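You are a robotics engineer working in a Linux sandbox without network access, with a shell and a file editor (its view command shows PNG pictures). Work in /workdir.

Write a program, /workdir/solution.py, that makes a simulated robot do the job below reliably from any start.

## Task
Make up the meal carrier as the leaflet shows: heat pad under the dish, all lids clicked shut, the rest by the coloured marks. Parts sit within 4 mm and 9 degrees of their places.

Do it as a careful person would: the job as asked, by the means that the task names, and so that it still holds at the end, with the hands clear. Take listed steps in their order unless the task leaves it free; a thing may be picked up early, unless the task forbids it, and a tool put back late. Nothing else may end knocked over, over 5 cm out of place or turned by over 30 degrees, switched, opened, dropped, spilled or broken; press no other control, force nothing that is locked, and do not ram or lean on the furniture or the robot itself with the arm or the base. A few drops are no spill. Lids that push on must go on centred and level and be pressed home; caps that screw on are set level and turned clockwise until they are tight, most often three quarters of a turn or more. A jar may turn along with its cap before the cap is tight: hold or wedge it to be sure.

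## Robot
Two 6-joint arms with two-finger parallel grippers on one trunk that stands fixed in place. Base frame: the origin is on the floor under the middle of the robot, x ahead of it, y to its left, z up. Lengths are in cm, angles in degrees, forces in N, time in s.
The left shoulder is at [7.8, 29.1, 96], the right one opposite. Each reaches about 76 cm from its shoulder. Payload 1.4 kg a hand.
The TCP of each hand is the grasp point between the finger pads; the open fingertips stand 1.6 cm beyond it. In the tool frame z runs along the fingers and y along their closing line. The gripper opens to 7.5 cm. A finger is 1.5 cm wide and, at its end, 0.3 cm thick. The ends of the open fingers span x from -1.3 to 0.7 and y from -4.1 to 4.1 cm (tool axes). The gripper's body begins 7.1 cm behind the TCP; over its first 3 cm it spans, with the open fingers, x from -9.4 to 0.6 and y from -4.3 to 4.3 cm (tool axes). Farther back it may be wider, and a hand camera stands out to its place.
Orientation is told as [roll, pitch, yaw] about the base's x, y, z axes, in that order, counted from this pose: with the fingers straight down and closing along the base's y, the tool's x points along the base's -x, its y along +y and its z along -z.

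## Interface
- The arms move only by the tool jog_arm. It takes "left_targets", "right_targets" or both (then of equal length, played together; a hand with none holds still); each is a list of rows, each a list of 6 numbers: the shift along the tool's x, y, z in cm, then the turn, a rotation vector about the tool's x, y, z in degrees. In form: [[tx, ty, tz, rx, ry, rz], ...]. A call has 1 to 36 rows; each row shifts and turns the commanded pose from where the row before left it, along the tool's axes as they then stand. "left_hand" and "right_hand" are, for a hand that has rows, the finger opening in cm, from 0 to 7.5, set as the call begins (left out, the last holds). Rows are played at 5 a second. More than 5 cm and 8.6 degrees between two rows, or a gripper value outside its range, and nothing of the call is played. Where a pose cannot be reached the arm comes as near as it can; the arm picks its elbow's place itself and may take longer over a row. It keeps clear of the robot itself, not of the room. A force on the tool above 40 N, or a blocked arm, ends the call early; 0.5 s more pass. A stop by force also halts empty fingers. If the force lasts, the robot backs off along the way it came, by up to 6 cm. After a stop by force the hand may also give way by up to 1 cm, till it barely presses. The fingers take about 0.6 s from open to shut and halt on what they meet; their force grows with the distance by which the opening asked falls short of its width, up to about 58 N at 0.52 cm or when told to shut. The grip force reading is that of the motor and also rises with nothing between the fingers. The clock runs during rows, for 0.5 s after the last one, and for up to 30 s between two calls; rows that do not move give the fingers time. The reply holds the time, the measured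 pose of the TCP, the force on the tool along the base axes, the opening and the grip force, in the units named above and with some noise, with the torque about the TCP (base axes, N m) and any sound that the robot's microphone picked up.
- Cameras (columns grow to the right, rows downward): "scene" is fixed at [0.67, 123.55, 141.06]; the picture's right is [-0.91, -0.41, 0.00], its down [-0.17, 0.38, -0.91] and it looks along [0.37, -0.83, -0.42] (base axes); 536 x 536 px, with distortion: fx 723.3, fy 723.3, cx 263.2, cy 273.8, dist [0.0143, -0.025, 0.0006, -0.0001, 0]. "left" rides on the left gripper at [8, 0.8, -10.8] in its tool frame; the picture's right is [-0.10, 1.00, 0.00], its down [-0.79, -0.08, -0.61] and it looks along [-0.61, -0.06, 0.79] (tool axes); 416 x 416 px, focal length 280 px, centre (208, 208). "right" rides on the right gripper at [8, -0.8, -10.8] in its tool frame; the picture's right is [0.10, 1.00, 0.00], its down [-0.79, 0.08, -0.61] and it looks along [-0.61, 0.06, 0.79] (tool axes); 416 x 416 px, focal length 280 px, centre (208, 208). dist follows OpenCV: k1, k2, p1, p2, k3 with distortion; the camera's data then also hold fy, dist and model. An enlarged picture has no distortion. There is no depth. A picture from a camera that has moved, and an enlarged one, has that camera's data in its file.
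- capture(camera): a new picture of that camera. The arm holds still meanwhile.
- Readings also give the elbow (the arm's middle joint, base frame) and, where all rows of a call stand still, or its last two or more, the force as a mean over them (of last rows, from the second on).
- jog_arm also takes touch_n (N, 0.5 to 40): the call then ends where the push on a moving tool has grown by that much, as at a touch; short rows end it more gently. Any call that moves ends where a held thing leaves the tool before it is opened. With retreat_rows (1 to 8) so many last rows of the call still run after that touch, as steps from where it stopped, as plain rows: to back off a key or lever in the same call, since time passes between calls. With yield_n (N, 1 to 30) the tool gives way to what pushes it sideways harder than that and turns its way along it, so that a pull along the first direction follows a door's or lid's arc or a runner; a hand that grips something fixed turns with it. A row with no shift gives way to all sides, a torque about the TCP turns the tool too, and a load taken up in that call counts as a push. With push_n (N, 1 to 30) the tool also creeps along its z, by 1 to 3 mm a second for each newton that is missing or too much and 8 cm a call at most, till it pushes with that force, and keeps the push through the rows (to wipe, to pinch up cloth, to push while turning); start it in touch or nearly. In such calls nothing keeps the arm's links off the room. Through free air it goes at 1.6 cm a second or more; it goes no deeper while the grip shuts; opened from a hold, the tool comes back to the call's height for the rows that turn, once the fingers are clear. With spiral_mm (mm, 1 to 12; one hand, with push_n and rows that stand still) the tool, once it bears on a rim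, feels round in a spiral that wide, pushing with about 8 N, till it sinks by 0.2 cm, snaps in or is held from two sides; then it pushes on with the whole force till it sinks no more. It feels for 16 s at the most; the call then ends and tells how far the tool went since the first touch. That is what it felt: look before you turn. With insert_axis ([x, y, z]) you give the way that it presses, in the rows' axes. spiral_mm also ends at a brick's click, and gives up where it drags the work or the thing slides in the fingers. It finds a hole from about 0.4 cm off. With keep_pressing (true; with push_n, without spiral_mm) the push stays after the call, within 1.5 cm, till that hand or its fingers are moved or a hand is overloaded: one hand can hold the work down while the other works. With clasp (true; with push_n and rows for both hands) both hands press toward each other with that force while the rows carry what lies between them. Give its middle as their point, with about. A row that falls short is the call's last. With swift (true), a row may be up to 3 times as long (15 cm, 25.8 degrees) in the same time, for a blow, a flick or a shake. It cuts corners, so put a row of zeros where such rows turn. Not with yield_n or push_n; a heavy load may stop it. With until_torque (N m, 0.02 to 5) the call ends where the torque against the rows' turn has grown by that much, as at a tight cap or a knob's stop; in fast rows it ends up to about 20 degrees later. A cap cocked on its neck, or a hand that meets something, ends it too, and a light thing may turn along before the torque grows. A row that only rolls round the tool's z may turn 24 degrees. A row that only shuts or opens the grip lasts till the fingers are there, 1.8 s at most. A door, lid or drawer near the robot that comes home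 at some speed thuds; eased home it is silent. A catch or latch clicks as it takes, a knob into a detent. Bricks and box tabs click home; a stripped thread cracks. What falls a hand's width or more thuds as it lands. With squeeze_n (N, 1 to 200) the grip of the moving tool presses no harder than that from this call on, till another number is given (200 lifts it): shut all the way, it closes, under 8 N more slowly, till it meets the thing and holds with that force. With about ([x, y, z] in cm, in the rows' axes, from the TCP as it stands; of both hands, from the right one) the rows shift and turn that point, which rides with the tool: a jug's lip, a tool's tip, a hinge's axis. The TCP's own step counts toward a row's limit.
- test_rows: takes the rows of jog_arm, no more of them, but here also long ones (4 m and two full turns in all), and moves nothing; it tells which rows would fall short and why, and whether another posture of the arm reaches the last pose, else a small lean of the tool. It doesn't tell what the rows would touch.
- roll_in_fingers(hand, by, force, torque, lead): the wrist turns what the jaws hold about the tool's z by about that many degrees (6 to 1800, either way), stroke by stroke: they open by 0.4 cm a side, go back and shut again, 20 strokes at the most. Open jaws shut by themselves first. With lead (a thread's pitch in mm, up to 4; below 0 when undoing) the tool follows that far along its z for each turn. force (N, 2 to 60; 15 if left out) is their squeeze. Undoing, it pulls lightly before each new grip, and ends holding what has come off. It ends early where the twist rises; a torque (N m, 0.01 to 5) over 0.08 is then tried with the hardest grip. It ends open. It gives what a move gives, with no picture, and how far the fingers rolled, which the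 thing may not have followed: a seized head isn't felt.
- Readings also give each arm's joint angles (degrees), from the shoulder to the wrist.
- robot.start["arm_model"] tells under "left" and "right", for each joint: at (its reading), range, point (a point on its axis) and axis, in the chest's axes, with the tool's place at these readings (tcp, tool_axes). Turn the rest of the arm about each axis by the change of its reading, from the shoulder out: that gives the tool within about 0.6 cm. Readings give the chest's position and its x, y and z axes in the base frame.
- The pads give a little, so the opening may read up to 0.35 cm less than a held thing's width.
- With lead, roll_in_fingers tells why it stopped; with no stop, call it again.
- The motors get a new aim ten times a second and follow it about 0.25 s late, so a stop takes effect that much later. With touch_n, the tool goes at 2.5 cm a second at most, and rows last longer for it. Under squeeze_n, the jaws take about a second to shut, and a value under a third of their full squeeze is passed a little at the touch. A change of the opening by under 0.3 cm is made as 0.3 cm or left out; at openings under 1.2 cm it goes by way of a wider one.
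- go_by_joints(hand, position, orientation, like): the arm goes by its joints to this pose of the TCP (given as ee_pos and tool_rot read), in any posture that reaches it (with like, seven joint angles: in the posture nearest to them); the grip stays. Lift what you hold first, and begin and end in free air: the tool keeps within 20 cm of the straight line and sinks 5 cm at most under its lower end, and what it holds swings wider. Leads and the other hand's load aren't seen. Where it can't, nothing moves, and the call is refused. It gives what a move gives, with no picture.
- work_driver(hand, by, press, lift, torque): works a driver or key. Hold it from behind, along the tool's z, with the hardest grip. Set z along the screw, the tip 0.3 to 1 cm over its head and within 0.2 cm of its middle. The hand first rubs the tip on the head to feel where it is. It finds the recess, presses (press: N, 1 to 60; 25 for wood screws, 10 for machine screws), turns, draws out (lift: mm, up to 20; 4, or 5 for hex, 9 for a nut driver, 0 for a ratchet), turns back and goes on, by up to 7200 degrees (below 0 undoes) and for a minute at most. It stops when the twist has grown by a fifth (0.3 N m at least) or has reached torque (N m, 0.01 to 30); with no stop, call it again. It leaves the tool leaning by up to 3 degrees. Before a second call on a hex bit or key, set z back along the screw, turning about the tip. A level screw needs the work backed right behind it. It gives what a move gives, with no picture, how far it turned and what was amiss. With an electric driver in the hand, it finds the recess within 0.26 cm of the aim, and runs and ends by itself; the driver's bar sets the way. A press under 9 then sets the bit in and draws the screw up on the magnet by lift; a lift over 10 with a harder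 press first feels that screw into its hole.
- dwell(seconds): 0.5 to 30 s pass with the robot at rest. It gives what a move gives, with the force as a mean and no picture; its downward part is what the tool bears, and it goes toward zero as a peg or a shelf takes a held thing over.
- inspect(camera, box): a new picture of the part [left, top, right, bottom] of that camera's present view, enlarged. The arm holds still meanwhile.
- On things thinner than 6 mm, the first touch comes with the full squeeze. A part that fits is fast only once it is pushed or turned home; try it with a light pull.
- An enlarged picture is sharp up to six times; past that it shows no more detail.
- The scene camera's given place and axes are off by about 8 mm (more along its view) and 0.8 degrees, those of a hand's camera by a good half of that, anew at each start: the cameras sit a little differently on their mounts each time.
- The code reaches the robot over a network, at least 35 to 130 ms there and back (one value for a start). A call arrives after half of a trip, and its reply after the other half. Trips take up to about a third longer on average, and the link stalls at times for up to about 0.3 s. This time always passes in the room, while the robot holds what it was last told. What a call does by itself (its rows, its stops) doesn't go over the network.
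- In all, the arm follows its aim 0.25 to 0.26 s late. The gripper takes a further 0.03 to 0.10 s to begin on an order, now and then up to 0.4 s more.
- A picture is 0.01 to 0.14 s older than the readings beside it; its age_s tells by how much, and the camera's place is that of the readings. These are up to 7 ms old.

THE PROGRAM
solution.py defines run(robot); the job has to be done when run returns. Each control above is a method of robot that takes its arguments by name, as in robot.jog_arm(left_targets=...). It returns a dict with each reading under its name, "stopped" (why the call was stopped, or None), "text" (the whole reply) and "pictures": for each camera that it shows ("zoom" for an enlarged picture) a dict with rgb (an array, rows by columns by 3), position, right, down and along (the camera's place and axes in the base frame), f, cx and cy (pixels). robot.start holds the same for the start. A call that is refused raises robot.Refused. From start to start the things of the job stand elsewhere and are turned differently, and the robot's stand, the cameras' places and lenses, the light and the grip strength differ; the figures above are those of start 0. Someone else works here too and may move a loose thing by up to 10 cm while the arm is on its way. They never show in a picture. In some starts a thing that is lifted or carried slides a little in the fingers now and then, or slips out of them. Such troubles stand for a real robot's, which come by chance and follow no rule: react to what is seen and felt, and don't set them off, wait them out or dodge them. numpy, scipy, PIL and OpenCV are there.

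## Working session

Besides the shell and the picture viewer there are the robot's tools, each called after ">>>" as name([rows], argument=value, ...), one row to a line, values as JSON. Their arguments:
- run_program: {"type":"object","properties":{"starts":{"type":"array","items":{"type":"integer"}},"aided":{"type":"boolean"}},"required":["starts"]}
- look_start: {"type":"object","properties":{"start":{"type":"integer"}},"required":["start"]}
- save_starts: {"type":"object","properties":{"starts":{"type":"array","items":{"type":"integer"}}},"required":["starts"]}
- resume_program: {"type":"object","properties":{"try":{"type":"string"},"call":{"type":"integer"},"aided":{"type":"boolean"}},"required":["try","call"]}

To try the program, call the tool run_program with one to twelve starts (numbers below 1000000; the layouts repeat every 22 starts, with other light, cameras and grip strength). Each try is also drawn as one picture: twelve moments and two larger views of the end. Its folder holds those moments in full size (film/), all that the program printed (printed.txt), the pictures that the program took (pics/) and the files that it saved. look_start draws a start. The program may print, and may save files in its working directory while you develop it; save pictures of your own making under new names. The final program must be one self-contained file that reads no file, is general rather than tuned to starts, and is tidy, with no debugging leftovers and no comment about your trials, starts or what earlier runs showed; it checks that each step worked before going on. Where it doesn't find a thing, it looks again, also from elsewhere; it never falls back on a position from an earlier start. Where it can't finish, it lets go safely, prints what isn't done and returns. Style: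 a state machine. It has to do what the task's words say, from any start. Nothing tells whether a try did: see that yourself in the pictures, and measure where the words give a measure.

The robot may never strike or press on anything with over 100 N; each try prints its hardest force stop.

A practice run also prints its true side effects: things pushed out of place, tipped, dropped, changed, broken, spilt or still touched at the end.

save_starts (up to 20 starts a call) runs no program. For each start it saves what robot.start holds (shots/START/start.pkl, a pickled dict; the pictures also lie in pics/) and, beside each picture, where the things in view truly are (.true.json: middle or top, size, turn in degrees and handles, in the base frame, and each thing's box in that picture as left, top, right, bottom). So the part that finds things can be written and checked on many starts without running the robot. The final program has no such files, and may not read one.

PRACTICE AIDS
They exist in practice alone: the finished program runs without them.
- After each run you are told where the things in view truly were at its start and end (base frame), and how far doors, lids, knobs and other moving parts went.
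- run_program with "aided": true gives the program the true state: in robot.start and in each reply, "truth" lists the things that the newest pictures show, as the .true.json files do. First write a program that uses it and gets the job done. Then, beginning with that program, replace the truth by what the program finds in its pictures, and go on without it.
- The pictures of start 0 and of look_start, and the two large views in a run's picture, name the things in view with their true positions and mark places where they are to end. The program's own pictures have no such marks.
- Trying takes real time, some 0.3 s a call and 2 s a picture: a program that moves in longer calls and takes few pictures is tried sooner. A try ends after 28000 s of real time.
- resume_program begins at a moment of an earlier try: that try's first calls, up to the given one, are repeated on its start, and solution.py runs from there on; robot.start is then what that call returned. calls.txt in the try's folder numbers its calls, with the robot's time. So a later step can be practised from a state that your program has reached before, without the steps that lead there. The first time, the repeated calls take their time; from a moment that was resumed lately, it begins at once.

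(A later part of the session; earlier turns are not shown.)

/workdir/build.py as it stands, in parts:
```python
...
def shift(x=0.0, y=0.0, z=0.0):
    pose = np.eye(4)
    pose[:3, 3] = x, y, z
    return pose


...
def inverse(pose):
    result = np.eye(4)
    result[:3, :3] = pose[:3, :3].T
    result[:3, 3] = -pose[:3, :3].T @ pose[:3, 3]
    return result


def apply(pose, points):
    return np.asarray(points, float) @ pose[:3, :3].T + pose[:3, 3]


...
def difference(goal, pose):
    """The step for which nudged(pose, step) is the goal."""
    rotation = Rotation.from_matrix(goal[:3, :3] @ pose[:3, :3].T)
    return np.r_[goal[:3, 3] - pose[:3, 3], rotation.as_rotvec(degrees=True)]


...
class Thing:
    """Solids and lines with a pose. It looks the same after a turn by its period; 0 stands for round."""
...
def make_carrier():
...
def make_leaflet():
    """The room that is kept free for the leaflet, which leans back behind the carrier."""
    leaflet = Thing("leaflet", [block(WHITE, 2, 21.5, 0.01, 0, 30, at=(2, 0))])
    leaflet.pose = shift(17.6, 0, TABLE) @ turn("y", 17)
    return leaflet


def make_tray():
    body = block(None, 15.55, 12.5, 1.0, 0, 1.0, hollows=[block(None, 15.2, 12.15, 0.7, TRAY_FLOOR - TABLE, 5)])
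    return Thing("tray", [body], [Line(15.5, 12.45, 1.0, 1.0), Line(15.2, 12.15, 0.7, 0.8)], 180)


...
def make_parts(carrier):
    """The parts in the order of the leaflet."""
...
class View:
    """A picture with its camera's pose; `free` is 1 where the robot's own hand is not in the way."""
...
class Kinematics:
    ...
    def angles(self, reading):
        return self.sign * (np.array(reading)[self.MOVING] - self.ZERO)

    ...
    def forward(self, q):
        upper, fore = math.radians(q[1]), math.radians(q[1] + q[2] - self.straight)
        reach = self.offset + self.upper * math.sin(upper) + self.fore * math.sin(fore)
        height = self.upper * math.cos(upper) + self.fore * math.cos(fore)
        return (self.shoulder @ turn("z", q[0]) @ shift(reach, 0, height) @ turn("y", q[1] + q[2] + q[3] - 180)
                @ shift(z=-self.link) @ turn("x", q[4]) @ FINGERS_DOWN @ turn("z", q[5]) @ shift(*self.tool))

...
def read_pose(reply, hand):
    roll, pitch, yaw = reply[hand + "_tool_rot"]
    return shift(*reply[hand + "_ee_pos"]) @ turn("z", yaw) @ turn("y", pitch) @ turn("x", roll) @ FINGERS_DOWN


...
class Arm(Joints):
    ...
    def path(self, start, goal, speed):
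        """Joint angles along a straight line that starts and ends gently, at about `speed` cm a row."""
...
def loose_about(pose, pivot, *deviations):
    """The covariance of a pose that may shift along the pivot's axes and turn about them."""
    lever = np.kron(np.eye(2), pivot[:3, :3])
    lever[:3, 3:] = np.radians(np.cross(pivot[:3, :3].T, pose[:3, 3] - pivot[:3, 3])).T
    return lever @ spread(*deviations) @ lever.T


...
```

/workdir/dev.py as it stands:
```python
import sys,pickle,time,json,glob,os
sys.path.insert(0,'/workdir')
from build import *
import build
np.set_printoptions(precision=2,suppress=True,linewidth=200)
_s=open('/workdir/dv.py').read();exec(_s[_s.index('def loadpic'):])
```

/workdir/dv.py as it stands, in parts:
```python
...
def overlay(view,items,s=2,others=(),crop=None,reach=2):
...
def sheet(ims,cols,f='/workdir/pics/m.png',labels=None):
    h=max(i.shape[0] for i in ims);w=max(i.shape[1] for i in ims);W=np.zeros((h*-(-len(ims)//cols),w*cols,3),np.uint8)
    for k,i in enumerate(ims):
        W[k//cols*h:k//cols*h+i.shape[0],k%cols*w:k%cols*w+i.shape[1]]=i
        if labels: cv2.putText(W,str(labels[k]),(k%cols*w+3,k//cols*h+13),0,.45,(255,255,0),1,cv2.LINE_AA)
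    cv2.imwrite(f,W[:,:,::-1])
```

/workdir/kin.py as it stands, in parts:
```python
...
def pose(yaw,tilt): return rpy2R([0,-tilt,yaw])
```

```bash
cd /workdir; sed -n '10,62p' runs/013_start3/printed.txt | cut -c1-170; cat > pm.py <<'E'
from dev import *
def load(run):
    run=glob.glob(f'/workdir/runs/{run}*')[0];F,L=pickle.load(open(run+'/log.pkl','rb'));return run,F,L
def things():
    C=make_carrier();T={p.name:p for p in make_parts(C)};T['carrier']=C;T['tray']=make_tray();T['leaflet']=make_leaflet();T['holder']=T['peg'].stand;return T
def view(run,f):
    p=pickle.load(open(f"{run}/v{f['call']}.pkl",'rb'));p['rgb']=cv2.imdecode(p['rgb'],1);v=View(p,f['view'],f['balance'])
    v.free=np.unpackbits(f['free'])[:v.free.size].reshape(v.free.shape).astype(np.float32);return v
def others(f,T):
    o=[]
    for n,p in f['others']: t=copy.copy(T[n]);t.pose=p;o.append(t)
    return o
if __name__=='__main__':
    T=things();ims=[];lab=[];size=int(os.environ.get('S',500))
    for a in sys.argv[1:]:
        if '_' in a: run,F,L=load(a);continue
        c,_,n=a.partition(':');fs=[f for f in F if f['call']==int(c)]
        if n:
            f=[f for f in fs if f['name'].startswith(n)][-1];ims.append(overlay(view(run,f),[(T[f['name']],f['pose'])],4,others(f,T),size))
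        else:
            v=view(run,fs[-1]);last={f['name']:f for f in fs}
            ims.append(cv2.resize(overlay(v,[(T[n],np.eye(4) if n=='carrier' else f['pose']) for n,f in last.items()],2,[o for o in others(fs[-1],T) if o.name not in last]),(size,size),interpolation=cv2.INTER_AREA))
        lab.append(a)
    sheet(ims,int(os.environ.get('C',3)),labels=lab)
E
python3 pm.py 013_start3 115 128 139 156 013_start1 181 198
```

```text
== heat pad try 1 left cost 9.65 tilt 40 twist 25 depth 3.0 sag [ 0.04 -0.13 -0.13 -0.19  0.06  0.03] [0.42 1.81 1.07 1.05 1.05 0.97]
[50 t=91 r=90] approach heat pad
   fit@52 carrier 0/0 d [0. 0. 0. 0. 0. 0.] 
   fit@52 heat pad 93/93 d [-0.07  0.08  0.01  0.01  0.    0.03] at [11.67 27.93 -3.23] lean 0.3
[52 t=112 r=103] grasp heat pad
   settle 14 calls [ 0.01 -0.01 -0.28] -> [-0.01  0.03 -0.19 -0.56  0.24 -0.37]
[69 t=138 r=123] lift heat pad
   rise 1.50 -> [-0.3  -0.    0.98] F [ 0. -0. -2.] w 4.96
   fit@71 carrier 0/0 d [0. 0. 0. 0. 0. 0.] 
   fit@71 heat pad 48/78 d [0.18 0.46 0.16 1.55 0.03 0.8 ] at [10.48 28.58 -2.05] lean 2.0
[71 t=140 r=126] carry heat pad
[73 t=150 r=136] aim heat pad
   fit@74 carrier 567/681 d [-0.06 -0.16  0.11 -0.15 -0.03 -0.11] 
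   fit@74 heat pad 74/79 d [-0.03 -0.65 -0.07  1.32  0.55 -0.52] at [-1.01  9.85  1.07] lean 2.0
   settle 6 calls [ 0.01  0.45 -0.67] -> [ 0.02 -0.    0.11  0.27  0.14 -0.11]
[80 t=160 r=146] insert heat pad
   rise -0.90 -> [-0.   -0.01 -0.77] F [-4. -1. -1.] w 4.96
   rise -0.90 -> [-0.36  0.08 -1.12] F [-1.  0. -2.] w 4.96
   rise -1.65 -> [-0.2   0.04 -0.99] F [ 2. -0.  2.] w 4.96
   rise -0.66 -> [ 0.01 -0.06 -0.02] F [-0. -0. -0.] w 4.96
   rise 3.83 -> [-0.28  0.05  3.51] F [ 0. -0. -3.] w 4.96
[85 t=170 r=157] aim heat pad
   fit@86 carrier 549/655 d [ 0.03  0.08  0.02 -0.01  0.    0.06] 
   fit@86 heat pad 69/77 d [-0.   -0.01  0.04  1.03 -0.62 -0.11] at [-1.84 10.28  0.95] lean 1.0
   settle 14 calls [ 0.84  0.02 -0.55] -> [ 0.06 -0.01 -0.02  0.59  0.03 -0.04]
[100 t=190 r=179] insert heat pad
   rise -0.90 -> [ 0.02  0.01 -0.88] F [-1.  0. -1.] w 4.96
   rise -0.90 -> [ 0.08 -0.02 -0.73] F [ 2. -1. -0.] w 4.96
   rise -2.05 -> [ 0.05  0.02 -1.81] F [ 2. -0. -1.] w 4.96
[103 t=196 r=185] release heat pad
   rise 2.70 -> [-0.03  0.02  2.59] F [ 0. -0. -2.] w 5.86
[105 t=200 r=188] check heat pad
   fit@106 carrier 601/759 d [ 0.01  0.07 -0.04  0.03  0.1   0.1 ] 
   fit@106 heat pad 74/76 d [0.13 0.04 0.06 0.26 0.01 0.33] at [-0.87 10.34 -2.94] lean 0.3
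   fit@106 heat pad 73/76 d [-0.    0.01  0.04  0.02  0.01  0.05] at [-0.87 10.36 -2.96] lean 0.0
== dish try 1 left cost 0.56 tilt 20 twist 0 depth 1.4 sag [ 0.03  0.09 -0.47  0.24  0.11  0.06] [0.44 1.89 1.03 1.01 1.18 0.95]
[106 t=200 r=188] approach dish
   fit@108 carrier 131/134 d [ 0.04  0.04 -0.06  0.04  0.02  0.02] 
   fit@108 dish 161/246 d [0.1  0.02 0.03 0.02 0.23 0.11] at [-8.86 28.06 -3.18] lean 0.4
[108 t=206 r=194] grasp dish
   settle 0 calls [0.1  0.11 0.13] -> [ 0.1   0.11  0.13  0.18 -0.37 -0.25]
[111 t=211 r=199] lift dish
   rise 1.50 -> [-0.55 -0.14  0.87] F [ 2.  1. -3.] w 0.29
   fit@113 carrier 118/121 d [-0.06 -0.05  0.06 -0.01 -0.07 -0.05] 
   fit@113 dish 132/162 d [ 0.02 -0.02 -0.09 -0.06  0.74 -0.  ] at [-9.42 27.82 -2.4 ] lean 2.6
[113 t=213 r=202] carry dish
[114 t=218 r=208] aim dish
   fit@115 carrier 42/57 d [ 0.03 -0.04  0.05 -0.05 -0.05  0.  ] 
   fit@115 dish 134/162 d [-0.11  0.04  0.09  0.11  1.68  0.28] at [-1.57 10.63  1.21] lean 2.6
   settle 9 calls [ 0.57 -0.33 -0.81] -> [-0.03  0.02 -0.12  0.32  0.23 -0.  ]
[124 t=232 r=226] insert dish
   rise -0.90 -> [-0.23  0.03 -0.39] F [-4.  1. -0.] w 0.29
   rise -0.90 -> [ 0.17 -0.01 -0.16] F [-3.  1. -0.] w 0.29
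```

View /workdir/pics/m.png

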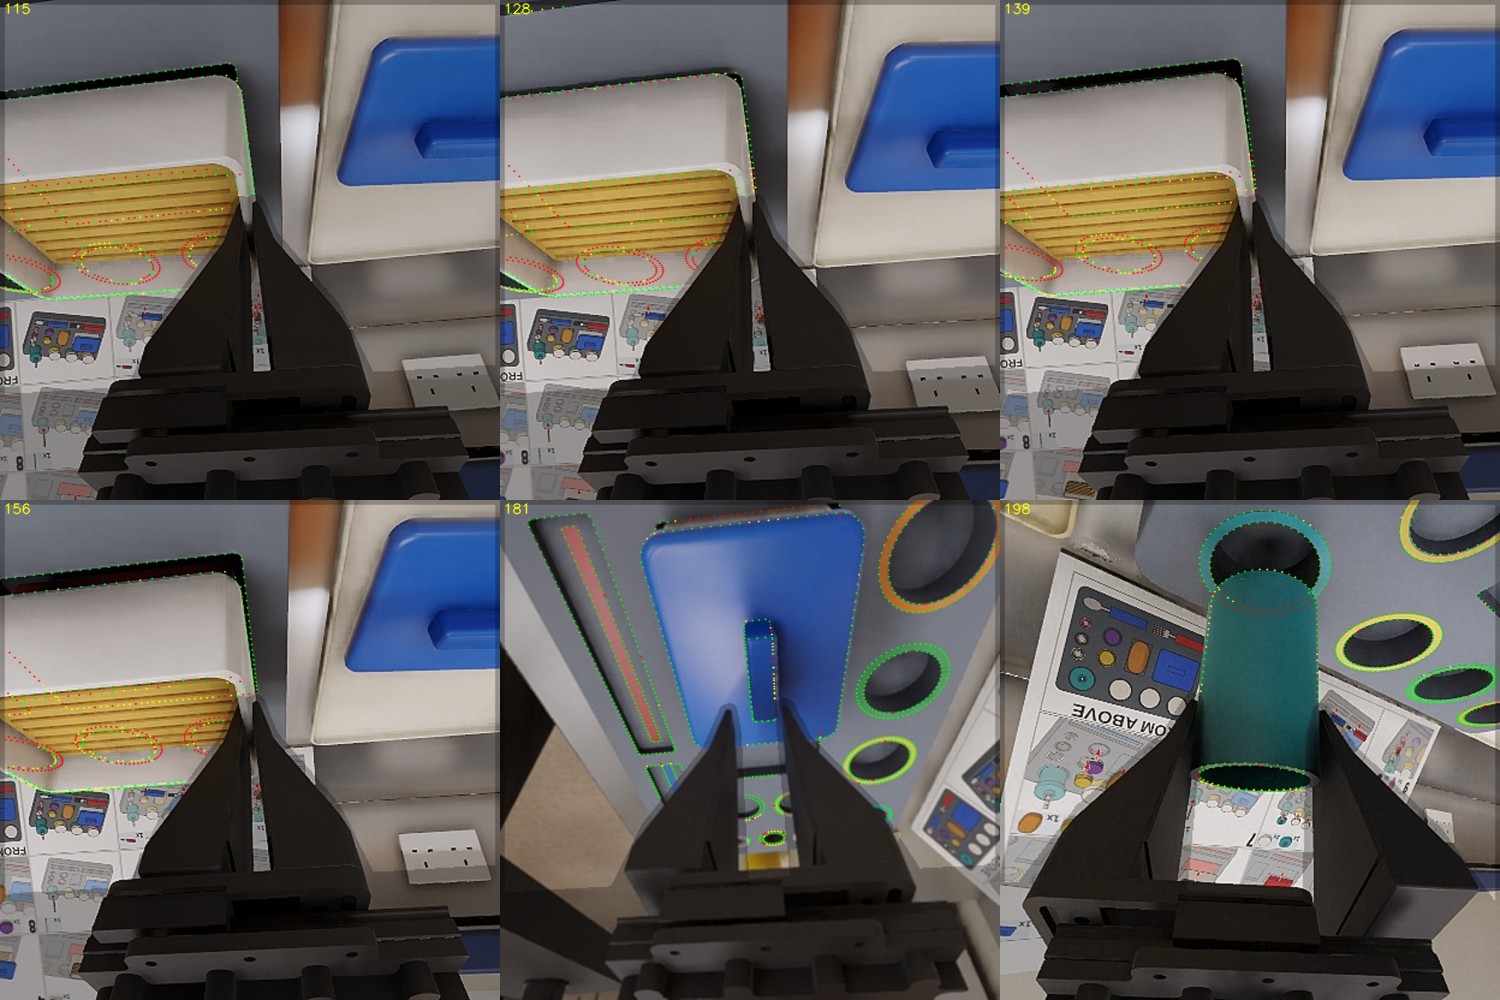

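```bash
cd /workdir; S=560 python3 pm.py 013_start1 54 56 109:dish 127:dish 150:dish 013_start3 156:dish; cat > jl.py <<'E'
from pm import *
run,F,L=load(sys.argv[1]);st=pickle.load(open(f"shots/{int(run.split('start')[-1])%20}/start.pkl",'rb'))
prev=None
for n,k,kw,rep in L:
    if k!='jog_arm': continue
    h='left' if 'left_targets' in kw else 'right'
    q=np.array(rep[h+'_joint angles'])[[0,1,3,4,5,6]]
    if int(sys.argv[2])<=n<=int(sys.argv[3]): print(n,len(kw[h+'_targets']),q,q-prev)
    prev=q
E
python3 jl.py 013_start1 74 104
```

```text
74 13 [  1.7  36.   92.7  48.4  58.8 -94.7] [  4.1   4.3  -6.8  15.7  -2.5 -24.9]
76 4 [  1.8  36.8  92.7  48.3  58.3 -94.7] [ 0.1  0.8  0.  -0.1 -0.5  0. ]
77 4 [  1.8  36.8  92.7  48.2  58.  -95.1] [ 0.   0.   0.  -0.1 -0.3 -0.4]
78 4 [  1.8  36.8  92.7  48.2  58.3 -94.3] [0.  0.  0.  0.  0.3 0.8]
79 4 [  1.9  36.8  92.7  48.2  58.3 -94.5] [ 0.1  0.   0.   0.   0.  -0.2]
80 6 [  2.   37.6  92.9  46.2  58.3 -94.4] [ 0.1  0.8  0.2 -2.   0.   0.1]
81 6 [  2.   38.3  93.4  43.8  58.3 -94.4] [ 0.   0.7  0.5 -2.4  0.   0. ]
82 6 [  2.   39.   93.8  41.7  58.3 -94.4] [ 0.   0.7  0.4 -2.1  0.   0. ]
83 7 [  2.   40.3  94.4  40.3  58.3 -94.3] [ 0.   1.3  0.6 -1.4  0.   0.1]
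84 6 [  2.   40.3  94.4  40.3  58.3 -94.2] [0.  0.  0.  0.  0.  0.1]
85 9 [  1.9  36.4  90.7  47.1  58.3 -94.2] [-0.1 -3.9 -3.7  6.8  0.   0. ]
87 8 [  1.6  35.1  95.4  44.5  58.5 -94.4] [-0.3 -1.3  4.7 -2.6  0.2 -0.2]
88 4 [  1.6  35.9  95.3  45.   58.1 -94.3] [ 0.   0.8 -0.1  0.5 -0.4  0.1]
89 4 [  1.6  35.5  95.3  45.5  58.3 -94.3] [ 0.  -0.4  0.   0.5  0.2  0. ]
90 4 [  1.5  35.3  95.3  45.5  58.1 -94.3] [-0.1 -0.2  0.   0.  -0.2  0. ]
91 4 [  1.5  35.5  95.3  45.4  58.1 -94.6] [ 0.   0.2  0.  -0.1  0.  -0.3]
92 4 [  1.5  35.5  95.3  45.3  58.1 -94.6] [ 0.   0.   0.  -0.1  0.   0. ]
93 4 [  1.5  35.5  95.3  45.1  58.1 -94.3] [ 0.   0.   0.  -0.2  0.   0.3]
94 6 [  1.5  36.3  95.6  43.5  58.1 -94.2] [ 0.   0.8  0.3 -1.6  0.   0.1]
95 6 [  1.5  37.5  95.7  42.3  58.1 -94.3] [ 0.   1.2  0.1 -1.2  0.  -0.1]
96 8 [  1.5  39.5  96.1  39.8  58.1 -94.3] [ 0.   2.   0.4 -2.5  0.   0. ]
97 6 [  1.5  39.5  96.1  39.8  58.1 -94.3] [0. 0. 0. 0. 0. 0.]
98 9 [  1.4  35.7  93.1  46.9  58.  -94.3] [-0.1 -3.8 -3.   7.1 -0.1  0. ]
100 7 [  1.8  35.7  94.6  45.8  58.7 -94.6] [ 0.4  0.   1.5 -1.1  0.7 -0.3]
101 4 [  1.8  35.8  94.6  45.9  58.3 -94.6] [ 0.   0.1  0.   0.1 -0.4  0. ]
102 6 [  1.8  37.   94.6  44.8  58.3 -94.6] [ 0.   1.2  0.  -1.1  0.   0. ]
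103 6 [  1.9  38.3  94.7  44.   58.3 -94.6] [ 0.1  1.3  0.1 -0.8  0.   0. ]
104 8 [  1.9  40.6  95.1  41.7  58.3 -94.6] [ 0.   2.3  0.4 -2.3  0.   0. ]
```

View /workdir/pics/m.png

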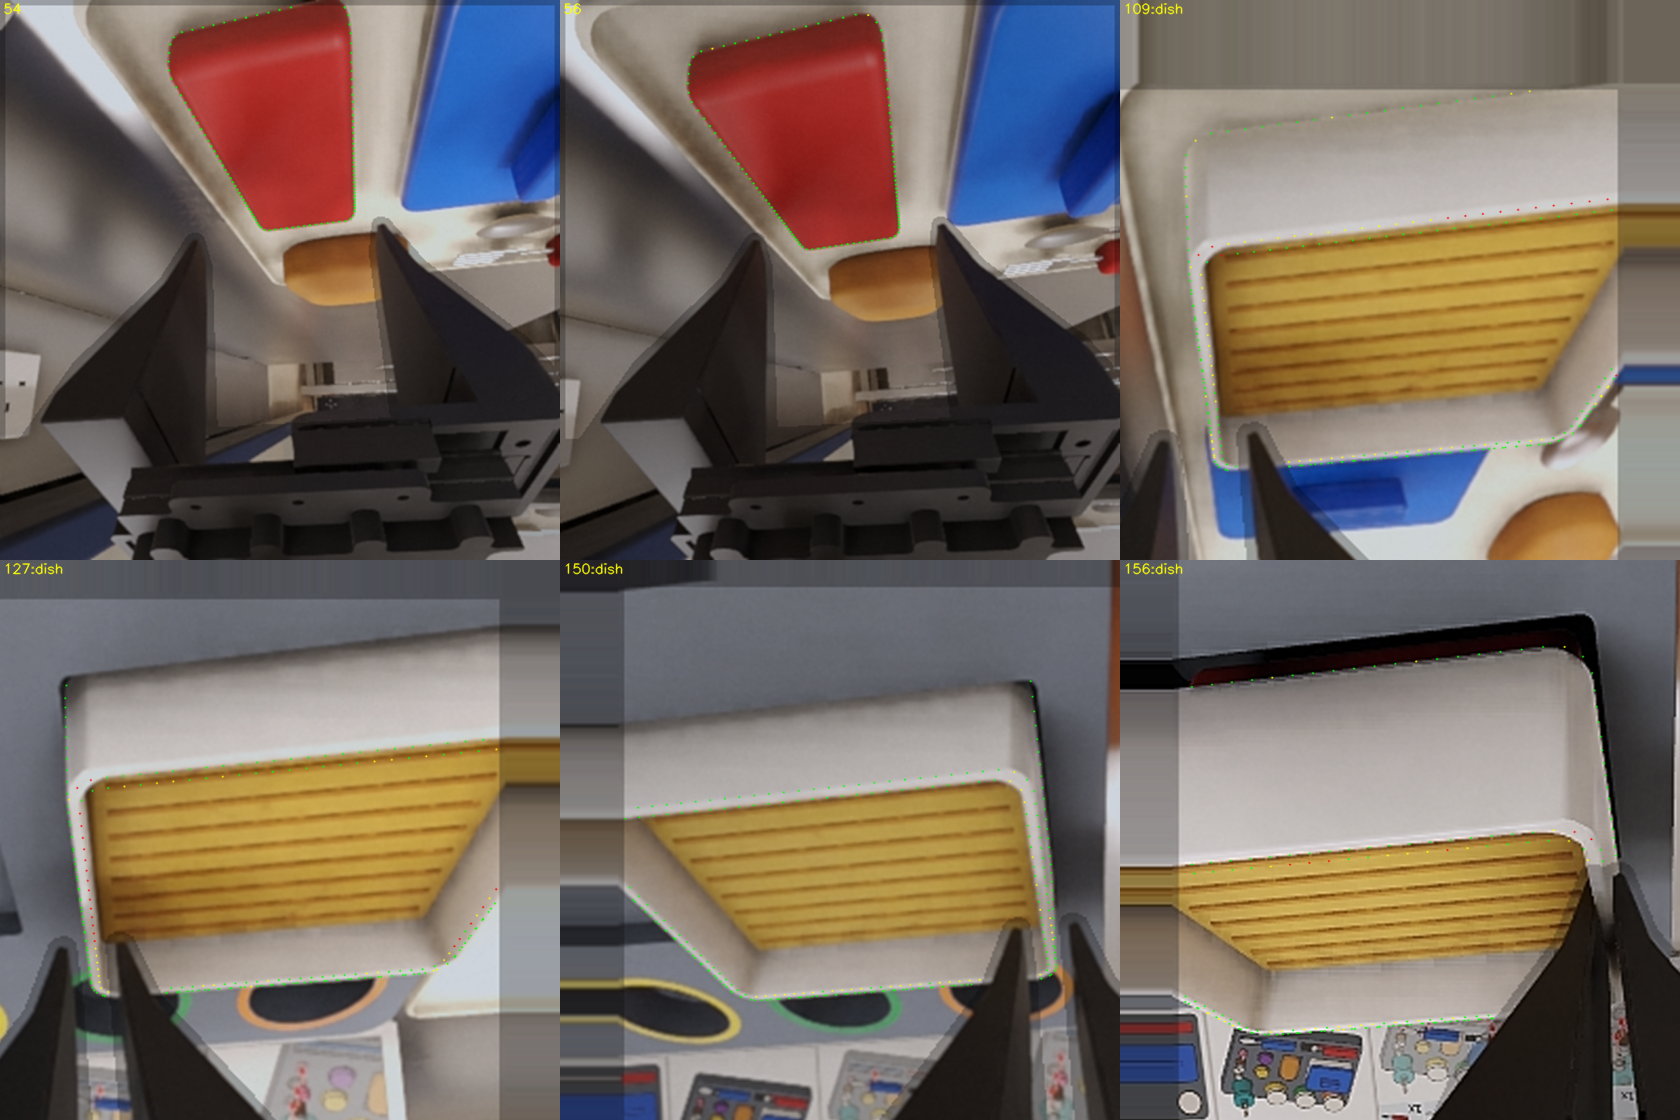

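```bash
cd /workdir; cat > t1.py <<'E'
from pm import *
run,F,L=load('013_start1')
for n in sorted(int(f.split('ck')[-1][:-4]) for f in glob.glob(run+'/ck*.pkl')):
    if n>130: break
    j,name=pickle.load(open(f'{run}/ck{n}.pkl','rb'));a=j.world.arms[0]
    print(n,name,'q',a.q.round(0),'sag',a.sag,'fr',a.friction,'cmd-q',a.command-a.q)
j,name=pickle.load(open(f'{run}/ck52.pkl' if os.path.exists(f'{run}/ck52.pkl') else sorted(glob.glob(run+'/ck5*.pkl'))[0],'rb'))
ims=[]
for c in (54,56):
    f=[f for f in F if f['call']==c][-1];v=view(run,f);th=[t for t in j.world.things() if t.name in('heat pad','dish lid','roll','tray','spoon','fork')]
    ims.append(overlay(v,[(t,t.pose) for t in th],2,th))
sheet(ims,2)
E
python3 t1.py
```

```text
52 approach q [45. 24. 73. 74. -4. 50.] sag [-0.02 -0.2  -0.07 -0.26 -0.07  0.05] fr [0.43 1.91 0.95 1.35 1.19 0.89] cmd-q [ 0.49 -0.09 -0.47 -0.4  -0.06  0.01]
54 approach q [  9.  69.  34.  62.  36. -67.] sag [ 0.11 -0.08  0.13 -0.27 -0.1   0.07] fr [0.35 2.   0.8  1.34 1.17 0.88] cmd-q [-0.2   0.03  0.96 -0.42 -0.16  0.12]
56 approach q [ 10.  74.  26.  66.  36. -67.] sag [ 0.14 -0.13 -0.   -0.29 -0.1   0.07] fr [0.38 1.96 0.9  1.33 1.17 0.88] cmd-q [ 0.68 -0.26 -0.28 -0.34 -0.22 -0.15]
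58 grasp q [ 11.  74.  26.  66.  36. -67.] sag [ 0.14 -0.21  0.21 -0.37 -0.1   0.07] fr [0.37 2.02 1.05 1.39 1.17 0.88] cmd-q [ 0.57 -0.61  1.01 -0.74  0.33  0.26]
70 lift q [ 11.  75.  29.  61.  35. -66.] sag [ 0.14  0.02 -0.3  -0.05 -0.1   0.07] fr [0.37 2.15 1.02 1.3  1.17 0.88] cmd-q [ 0.31  1.22 -2.29  1.37 -0.1   0.13]
72 carry q [ 11.  76.  25.  65.  35. -66.] sag [ 0.14  0.02 -0.83 -0.03 -0.1   0.07] fr [0.37 2.15 1.06 1.3  1.17 0.88] cmd-q [ 0.24 -1.32 -0.57 -0.19 -0.11  0.16]
74 aim q [ -2.  36.  93.  48. -31.  95.] sag [ 0.03 -0.75 -0.83 -0.03 -0.01 -0.02] fr [0.41 2.1  1.06 1.3  1.16 0.86] cmd-q [-0.6  -0.93 -0.44  0.24  0.04 -0.07]
79 insert q [ -2.  37.  93.  48. -32.  95.] sag [ 0.03 -0.75 -0.83 -0.03 -0.01 -0.02] fr [0.41 2.1  1.06 1.3  1.16 0.86] cmd-q [-0.39 -0.69 -0.85 -0.04 -0.15  0.2 ]
85 aim q [ -2.  36.  91.  47. -32.  94.] sag [ 0.03 -0.71 -0.45 -0.02 -0.01 -0.02] fr [0.41 2.08 0.96 1.3  1.16 0.86] cmd-q [-0.34 -0.66 -0.08 -0.01 -0.04 -0.01]
93 insert q [ -2.  35.  95.  45. -32.  94.] sag [ 0.03 -0.57 -0.52  0.26 -0.01 -0.02] fr [0.41 2.01 0.92 1.17 1.16 0.86] cmd-q [ 0.51 -0.58 -0.5   0.33 -0.01  0.11]
98 aim q [ -2.  36.  93.  47. -32.  94.] sag [ 0.03 -0.62 -0.52  0.25 -0.01 -0.02] fr [0.41 2.04 0.92 1.16 1.16 0.86] cmd-q [ 0.38 -0.71 -0.52  0.23  0.07  0.  ]
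101 insert q [ -2.  36.  95.  46. -32.  95.] sag [ 0.03 -0.62 -0.45  0.21 -0.01 -0.02] fr [0.41 2.04 0.97 1.18 1.16 0.86] cmd-q [-0.57 -0.57 -0.44  0.26  0.01 -0.02]
104 release q [ -2.  41.  95.  42. -32.  95.] sag [ 0.03 -0.62 -0.45  0.21 -0.01 -0.02] fr [0.41 2.04 0.97 1.18 1.16 0.86] cmd-q [-0.52 -0.68  0.44 -1.09 -0.02 -0.03]
106 check q [ -2.  38.  93.  46. -32.  95.] sag [ 0.14 -0.21 -0.15  0.   -0.1   0.07] fr [0.41 2.1  0.92 1.2  1.16 0.86] cmd-q [-0.48 -0.4  -0.    0.06 -0.05  0.08]
107 approach q [ -2.  38.  93.  47. -32.  95.] sag [ 0.14 -0.21 -0.15  0.   -0.1   0.07] fr [0.41 2.1  0.92 1.2  1.16 0.86] cmd-q [-0.45 -0.47  0.14  0.    0.03  0.12]
109 grasp q [ 14.  12. 123.  22.  -3.  18.] sag [ 0.03  0.04 -0.28  0.09  0.11  0.02] fr [0.4  1.99 0.86 1.24 1.19 0.87] cmd-q [ 0.51  0.35 -0.37  0.21  0.26  0.02]
115 lift q [ 14.  18. 124.  16.  -2.  18.] sag [ 0.03 -0.12 -0.05 -0.23  0.03  0.17] fr [0.4  1.9  1.   1.43 1.16 0.81] cmd-q [-0.46 -0.2  -0.04 -0.47 -0.01  0.1 ]
117 carry q [ 14.  17. 124.  20.  -2.  18.] sag [ 0.03 -0.75 -0.74 -0.57  0.03  0.17] fr [0.4  1.94 1.05 1.4  1.16 0.81] cmd-q [-0.44 -0.96 -0.81 -0.7   0.16  0.16]
118 aim q [-15.  27.  99.  32.   7. -10.] sag [ 0.08 -0.97 -0.74 -0.67  0.48  0.27] fr [0.38 1.87 1.05 1.43 1.26 0.79] cmd-q [-0.4  -1.21 -0.7  -0.8   0.83  0.35]
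122 insert q [-15.  27. 101.  29.   7.  -9.] sag [ 0.08 -0.97 -0.71 -0.55  0.48  0.32] fr [0.38 1.87 1.06 1.37 1.26 0.81] cmd-q [ 0.48 -1.01 -0.66 -0.57  0.66  0.24]
124 release q [-15.  29. 102.  25.   7.  -9.] sag [ 0.08 -0.97 -0.71 -0.55  0.48  0.32] fr [0.38 1.87 1.06 1.37 1.26 0.81] cmd-q [ 0.39 -1.19 -0.29 -0.8   0.49  0.3 ]
126 check q [-15.  27.  99.  32.   7.  -9.] sag [ 0.03 -0.43  0.1  -0.31  0.03  0.17] fr [0.38 1.94 1.02 1.34 1.26 0.81] cmd-q [ 0.4  -0.65  0.22 -0.39  0.03  0.22]
127 approach q [-15.  27.  99.  32.   7.  -9.] sag [ 0.03 -0.43  0.1  -0.31  0.03  0.17] fr [0.38 1.94 1.02 1.34 1.26 0.81] cmd-q [ 0.36 -0.71  0.24 -0.32  0.05  0.2 ]
129 grasp q [  1.  26. 100.  32.   2.   6.] sag [-0.03 -0.43  0.1  -0.31  0.09  0.11] fr [0.37 1.94 1.02 1.34 1.25 0.8 ] cmd-q [ 0.43 -0.61 -0.07 -0.28  0.16  0.08]
```

View /workdir/pics/m.png

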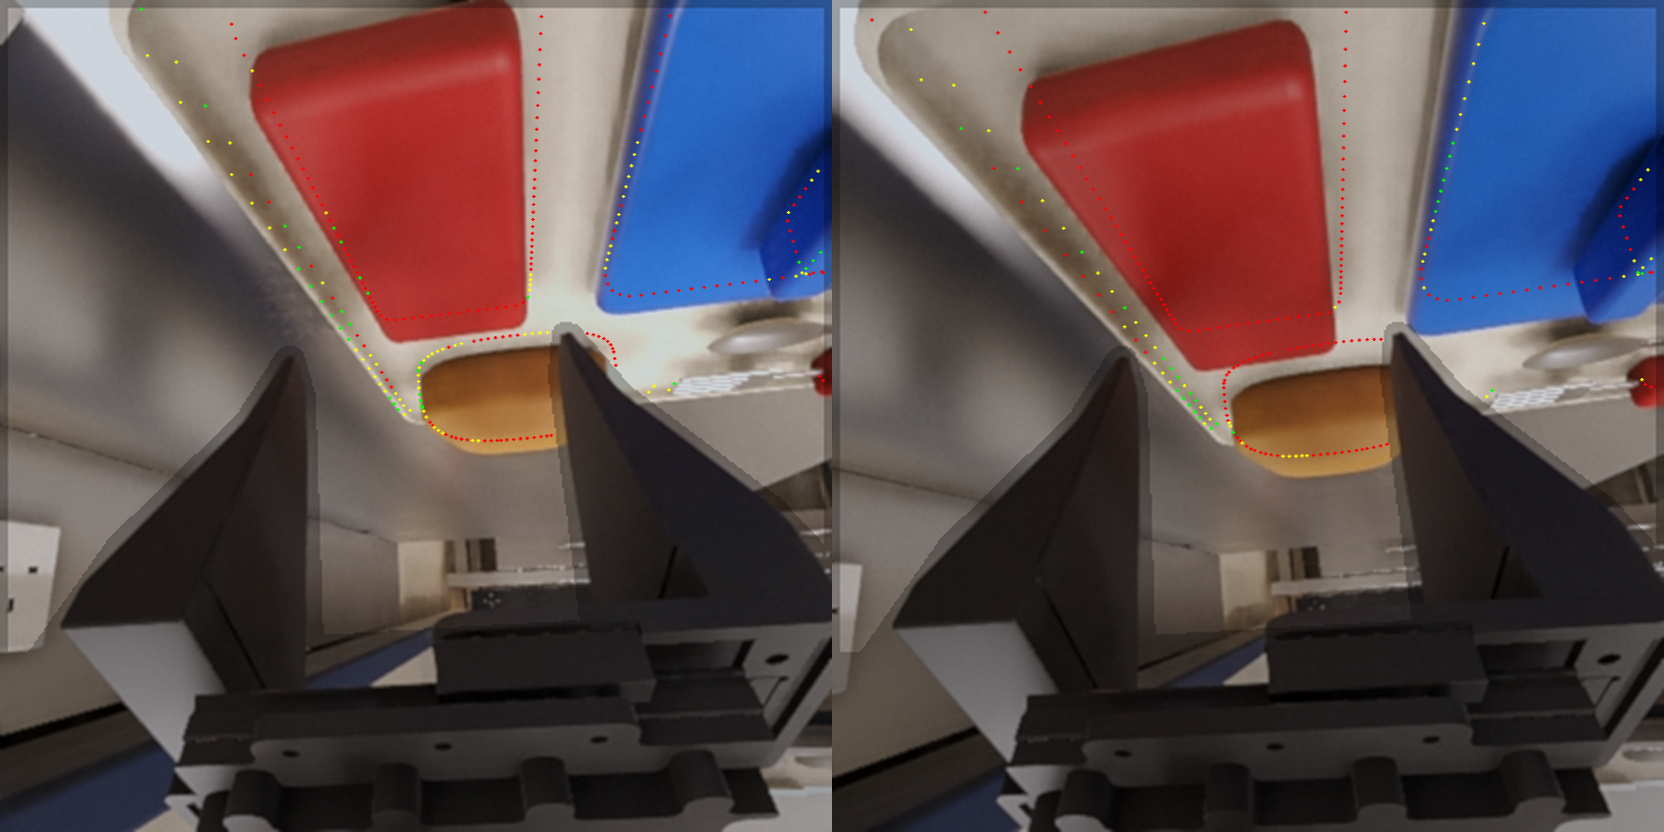

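```bash
cd /workdir; cat > t2.py <<'E'
from pm import *
run,F,L=load('013_start1')
j,name=pickle.load(open(f'{run}/ck52.pkl','rb'));a=j.world.arms[0];print(a.errors)
th=[t for t in j.world.things() if t.name in('heat pad','dish lid','roll')];print([t.pose[:3,3] for t in th])
class G(Thing): pass
so=[];li=[]
for t in th:
    for s in t.solids:
        s=copy.copy(s);s.corners=apply(t.pose,s.corners);s.middle=apply(t.pose,s.middle);s.at=s.middle[:2];so.append(s)
g=Thing('g',so)
for c in (54,56,58):
    f=[f for f in F if f['call']==c][-1];v=view(run,f);d=f['pose'][:3,3]-th[0].pose[:3,3]
    fit=Fit(g,np.eye(4),loose_about(np.eye(4),v.pose,2,2,2,4,4,4),[v],[],(14,9,6,4,3,2,2,2),shift(*d))
    true=inverse(fit.pose)@v.pose;print(c,fit.hits,fit.count,v.pose[:3,3],difference(true,v.pose))
for n,k,kw,rep in L:
    if 51<=n<=59 and k=='jog_arm': print(n,len(kw['left_targets']),rep['left_joint angles'],rep['left_ft_force'],rep['left_torque'],rep['time_s'],rep['text'][-200:] if n==53 else '')
E
python3 t2.py; ls runs/013_start1/film; cat runs/013_start1/calls.txt | sed -n 50,60p
```

```text
[-1.38  0.29  0.07  3.16 -2.74 -3.56  0.07  0.04  0.01  0.04 -0.15 -0.01  0.2  -0.06  0.68  3.64  1.12  1.27  0.14 -0.22 -1.56 -0.01 -0.03 -0.05 -0.18 -0.13  0.01 -0.02  0.09 -0.03 -0.03  0.04  0.17]
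[array([11.76, 27.88, -3.26]), array([ 2.27, 28.09, -3.12]), array([ 9.89, 40.25, -3.19])]
54 166 225 [10.47 16.58  6.69] [-0.42 -1.25 -0.04 -0.42  0.7  -1.43]
56 163 237 [10.39 18.04  5.85] [-0.68 -2.1  -0.23 -0.4   0.94 -2.16]
58 153 217 [10.61 18.85  6.44] [-0.62 -1.99 -0.19 -0.61  0.9  -2.02]
00_0s.png
01_19s.png
02_46s.png
03_65s.png
04_91s.png
05_127s.png
06_164s.png
07_192s.png
08_241s.png
09_286s.png
10_356s.png
11_404s.png
50 90.9 s jog_arm
51 91.0 s capture
52 96.7 s jog_arm
53 119.3 s jog_arm
54 119.4 s capture
55 121.3 s jog_arm
56 121.5 s capture
57 124.2 s jog_arm
58 124.3 s capture
59 127.2 s jog_arm
60 128.6 s jog_armTraceback (most recent call last):
  File "/workdir/t2.py", line 16, in <module>
    if 51<=n<=59 and k=='jog_arm': print(n,len(kw['left_targets']),rep['left_joint angles'],rep['left_ft_force'],rep['left_torque'],rep['time_s'],rep['text'][-200:] if n==53 else '')
                                               ~~^^^^^^^^^^^^^^^^
KeyError: 'left_targets'
```

View /workdir/runs/013_start1/film.png

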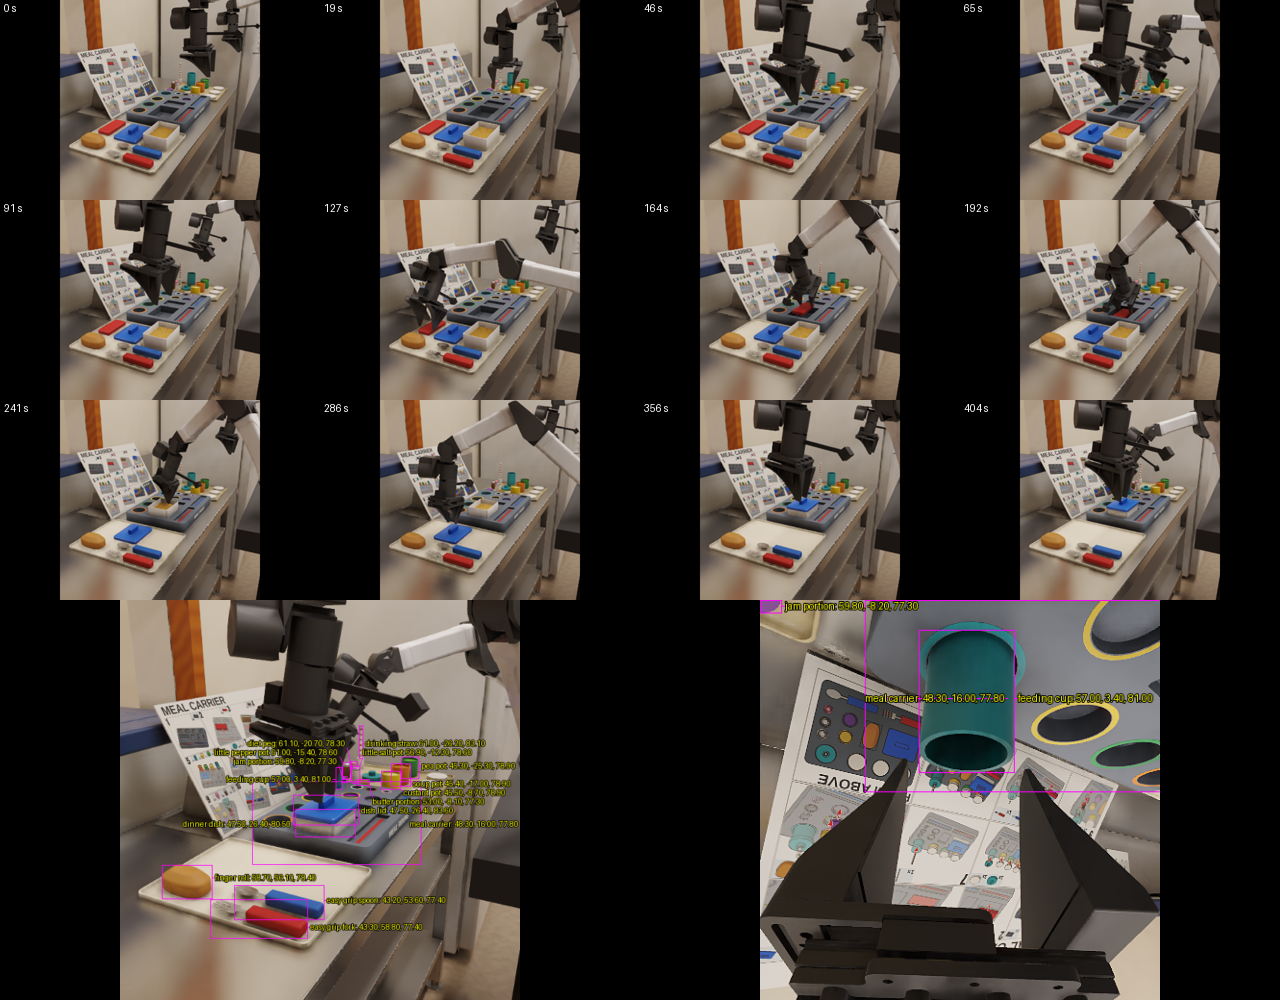

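```bash
cd /workdir; cat > t3.py <<'E'
from pm import *
run,F,L=load('013_start1')
j,name=pickle.load(open(f'{run}/ck52.pkl','rb'));a=j.world.arms[0]
for n,k,kw,rep in L:
    if 51<=n<=76 and k=='jog_arm' and 'left_targets' in kw:
        q=a.kin.angles(rep['left_joint angles']);print(n,len(kw['left_targets']),rep['left_joint angles'],rep['left_ft_force'],rep['left_torque'],rep['time_s'],difference(read_pose(rep,'left'),a.kin.forward(q))[:3],rep['chest position'])
print([r for n,k,kw,r in L if n==53][0]['text'])
print([(f['call'],difference(f['pose'],f['guess'])[[1,5]].round(2).tolist()) for f in F if f['name']=='carrier' and f['hits']>40 and f['call']<190])
E
python3 t3.py; head -12 runs/013_start1/printed.txt | cut -c1-170
```

```text
53 23 [-8.4, 69.2, 0.0, 34.2, 61.5, 126.3, 67.1] [-4.9, 0.3, 0.6] [0.0, -0.02, -0.07] 119.3 [-0.02  0.03  0.  ] [0.01, -0.01, 96.0]
55 6 [-10.2, 74.1, 0.0, 26.4, 66.2, 126.5, 67.0] [0.1, -0.5, 0.1] [-0.04, 0.07, -0.01] 121.3 [-0.02  0.03  0.01] [0.01, -0.01, 96.0]
57 10 [-11.1, 73.5, 0.0, 26.4, 65.9, 126.0, 67.3] [7.8, 1.5, 1.6] [-0.08, 0.06, 0.04] 124.2 [-0.01  0.06  0.08] [0.01, -0.01, 96.0]
59 11 [-10.7, 74.8, 0.0, 28.6, 61.5, 126.6, 66.9] [-3.2, 0.3, 1.0] [0.07, 0.03, -0.04] 127.2 [-0.01  0.05  0.05] [0.01, -0.01, 96.0]
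60 4 [-10.7, 74.7, 0.0, 30.4, 61.4, 127.0, 66.9] [-5.6, -0.6, -0.8] [0.08, 0.04, -0.03] 128.6 [-0.05 -0.04 -0.05] [0.01, -0.01, 96.0]
61 6 [-11.2, 75.3, 0.0, 28.4, 61.9, 126.3, 67.0] [0.4, -0.4, -0.4] [-0.03, 0.07, -0.01] 130.7 [-0.06  0.02  0.01] [0.01, -0.01, 96.0]
62 4 [-11.3, 75.9, 0.0, 28.1, 61.5, 125.8, 66.7] [-8.2, -0.3, -1.3] [0.02, -0.09, -0.01] 132.1 [-0.03  0.03  0.02] [0.01, -0.01, 96.0]
63 4 [-11.3, 75.9, 0.0, 28.0, 61.9, 125.6, 66.4] [-7.5, -1.2, -1.1] [0.03, -0.02, 0.01] 133.6 [-0.07  0.05  0.02] [0.01, -0.01, 96.0]
64 4 [-11.3, 75.9, 0.0, 28.1, 62.0, 125.6, 66.4] [2.1, -0.5, 0.5] [-0.03, 0.1, 0.0] 135.1 [ 0.   -0.03  0.07] [0.01, -0.01, 96.0]
65 4 [-11.4, 75.9, 0.0, 28.2, 61.6, 125.6, 66.4] [-3.2, -0.8, -0.9] [0.02, 0.0, 0.01] 136.6 [ 0.01 -0.01  0.06] [0.01, -0.01, 96.0]
66 4 [-11.4, 75.4, 0.0, 27.2, 62.3, 125.2, 66.2] [-11.0, -1.5, -0.5] [-0.01, -0.09, 0.03] 138.0 [-0.02  0.02  0.07] [0.01, -0.01, 96.0]
67 4 [-11.3, 76.3, 0.0, 27.3, 62.5, 125.4, 66.2] [9.6, 1.1, 0.0] [-0.05, -0.07, 0.02] 139.4 [ 0.02 -0.03 -0.02] [-0.0, -0.01, 96.0]
68 4 [-11.2, 74.8, 0.0, 29.7, 60.9, 125.4, 66.4] [6.0, 0.0, 0.5] [-0.03, 0.06, 0.05] 140.9 [-0.   -0.02  0.06] [0.01, -0.01, 96.0]
69 1 [-11.4, 74.8, 0.0, 29.3, 61.0, 125.4, 66.4] [-7.8, -2.2, -0.1] [0.04, -0.06, 0.09] 143.0 [0.01 0.   0.03] [0.01, -0.01, 96.0]
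70 1 [-11.4, 74.8, 0.0, 29.3, 61.0, 125.4, 66.4] [-6.6, -2.8, 0.2] [0.07, -0.12, 0.05] 143.8 [0.01 0.   0.03] [0.01, -0.01, 96.0]
71 7 [-11.5, 76.3, 0.0, 25.9, 64.7, 125.4, 66.5] [12.0, 1.8, -2.1] [-0.11, 0.1, -0.04] 145.9 [ 0.01 -0.01  0.04] [-0.0, -0.01, 96.0]
73 36 [-2.4, 31.7, 0.0, 99.5, 32.7, 61.3, -69.8] [-10.9, -0.5, -1.3] [0.12, -0.1, 0.06] 154.3 [-0.03  0.03 -0.02] [0.01, -0.01, 96.0]
74 13 [1.7, 36.0, 0.0, 92.7, 48.4, 58.8, -94.7] [1.5, 0.9, -2.4] [-0.02, -0.07, 0.01] 157.5 [-0.01 -0.02  0.01] [0.01, -0.01, 96.0]
76 4 [1.8, 36.8, 0.0, 92.7, 48.3, 58.3, -94.7] [-2.3, 1.1, -3.0] [-0.01, -0.03, 0.03] 159.2 [-0.04  0.04  0.01] [0.01, -0.01, 96.0]
time_s: 119.3
left_ee_pos: [60.73, 44.75, 82.68]
left_tool_rot: [-1.3, -38.9, 81.0]
left_ft_force: [-4.9, 0.3, 0.6]
left_torque: [0.0, -0.02, -0.07]
left_grip_width: 6.91
left_finger_force: 0.1
left_joint angles: [-8.4, 69.2, 0.0, 34.2, 61.5, 126.3, 67.1]
left_elbow: [32.41, 33.89, 105.39]
right_ee_pos: [31.77, -25.79, 98.92]
right_tool_rot: [1.5, -12.9, -1.7]
right_ft_force: [0.4, 1.2, 0.9]
right_torque: [0.02, 0.0, 0.01]
right_grip_width: 7.49
right_finger_force: 0.2
right_joint angles: [8.1, -4.9, 0.0, 106.3, 65.7, 90.7, 9.6]
right_elbow: [5.69, -30.0, 122.3]
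left joints allow a turn about the tool's z of: [10.0, -50.0]
chest position: [0.01, -0.01, 96.0]
chest axes: [[1.0, 0.0, 0.0], [0.0, 1.0, 0.0], [0.0, 0.0, 1.0]]
[(18, [0.05, 0.01]), (20, [-0.05, -0.02]), (24, [-0.17, -0.33]), (45, [0.31, 0.07]), (47, [-0.11, -0.04]), (51, [0.23, 0.28]), (75, [-0.07, 0.02]), (86, [0.0, -0.02]), (99, [0.07, 0.07]), (107, [-0.08, -0.08]), (109, [0.08, 0.1]), (117, [-0.09, -0.09]), (119, [0.07, -0.08]), (127, [0.05, 0.07]), (129, [0.07, 0.01]), (136, [0.05, -0.03]), (138, [-0.01, 0.0]), (150, [0.06, -0.03]), (161, [-0.0, -0.04]), (170, [-0.01, -0.08]), (181, [0.06, 0.1])]
[0 t=0 r=0] survey 
   fit@18 carrier 312/319 d [-0.26  0.05 -0.29  0.21  0.27  0.01] 
   fit@20 carrier 112/114 d [ 0.   -0.05  0.03 -0.03 -0.02 -0.02] 
   fit@22 carrier 0/0 d [0. 0. 0. 0. 0. 0.] 
   fit@24 carrier 570/646 d [-0.11 -0.17  0.04  0.11 -0.11 -0.33] 
   fit@45 carrier 366/374 d [ 0.23  0.31 -0.01 -0.05  0.11  0.07] 
   fit@47 carrier 106/109 d [-0.   -0.11 -0.12 -0.12  0.08 -0.04] 
   fit@49 carrier 0/0 d [0. 0. 0. 0. 0. 0.] 
   fit@51 carrier 540/554 d [-0.17  0.23 -0.14 -0.13  0.06  0.28] 
== heat pad try 1 left cost 7.25 tilt 35 twist 5 depth 3.0 sag [-0.02 -0.2  -0.07 -0.26 -0.07  0.05] [0.43 1.91 0.95 1.35 1.19 0.89]
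[52 t=97 r=95] approach heat pad
   fit@54 carrier 0/0 d [0. 0. 0. 0. 0. 0.] 
```

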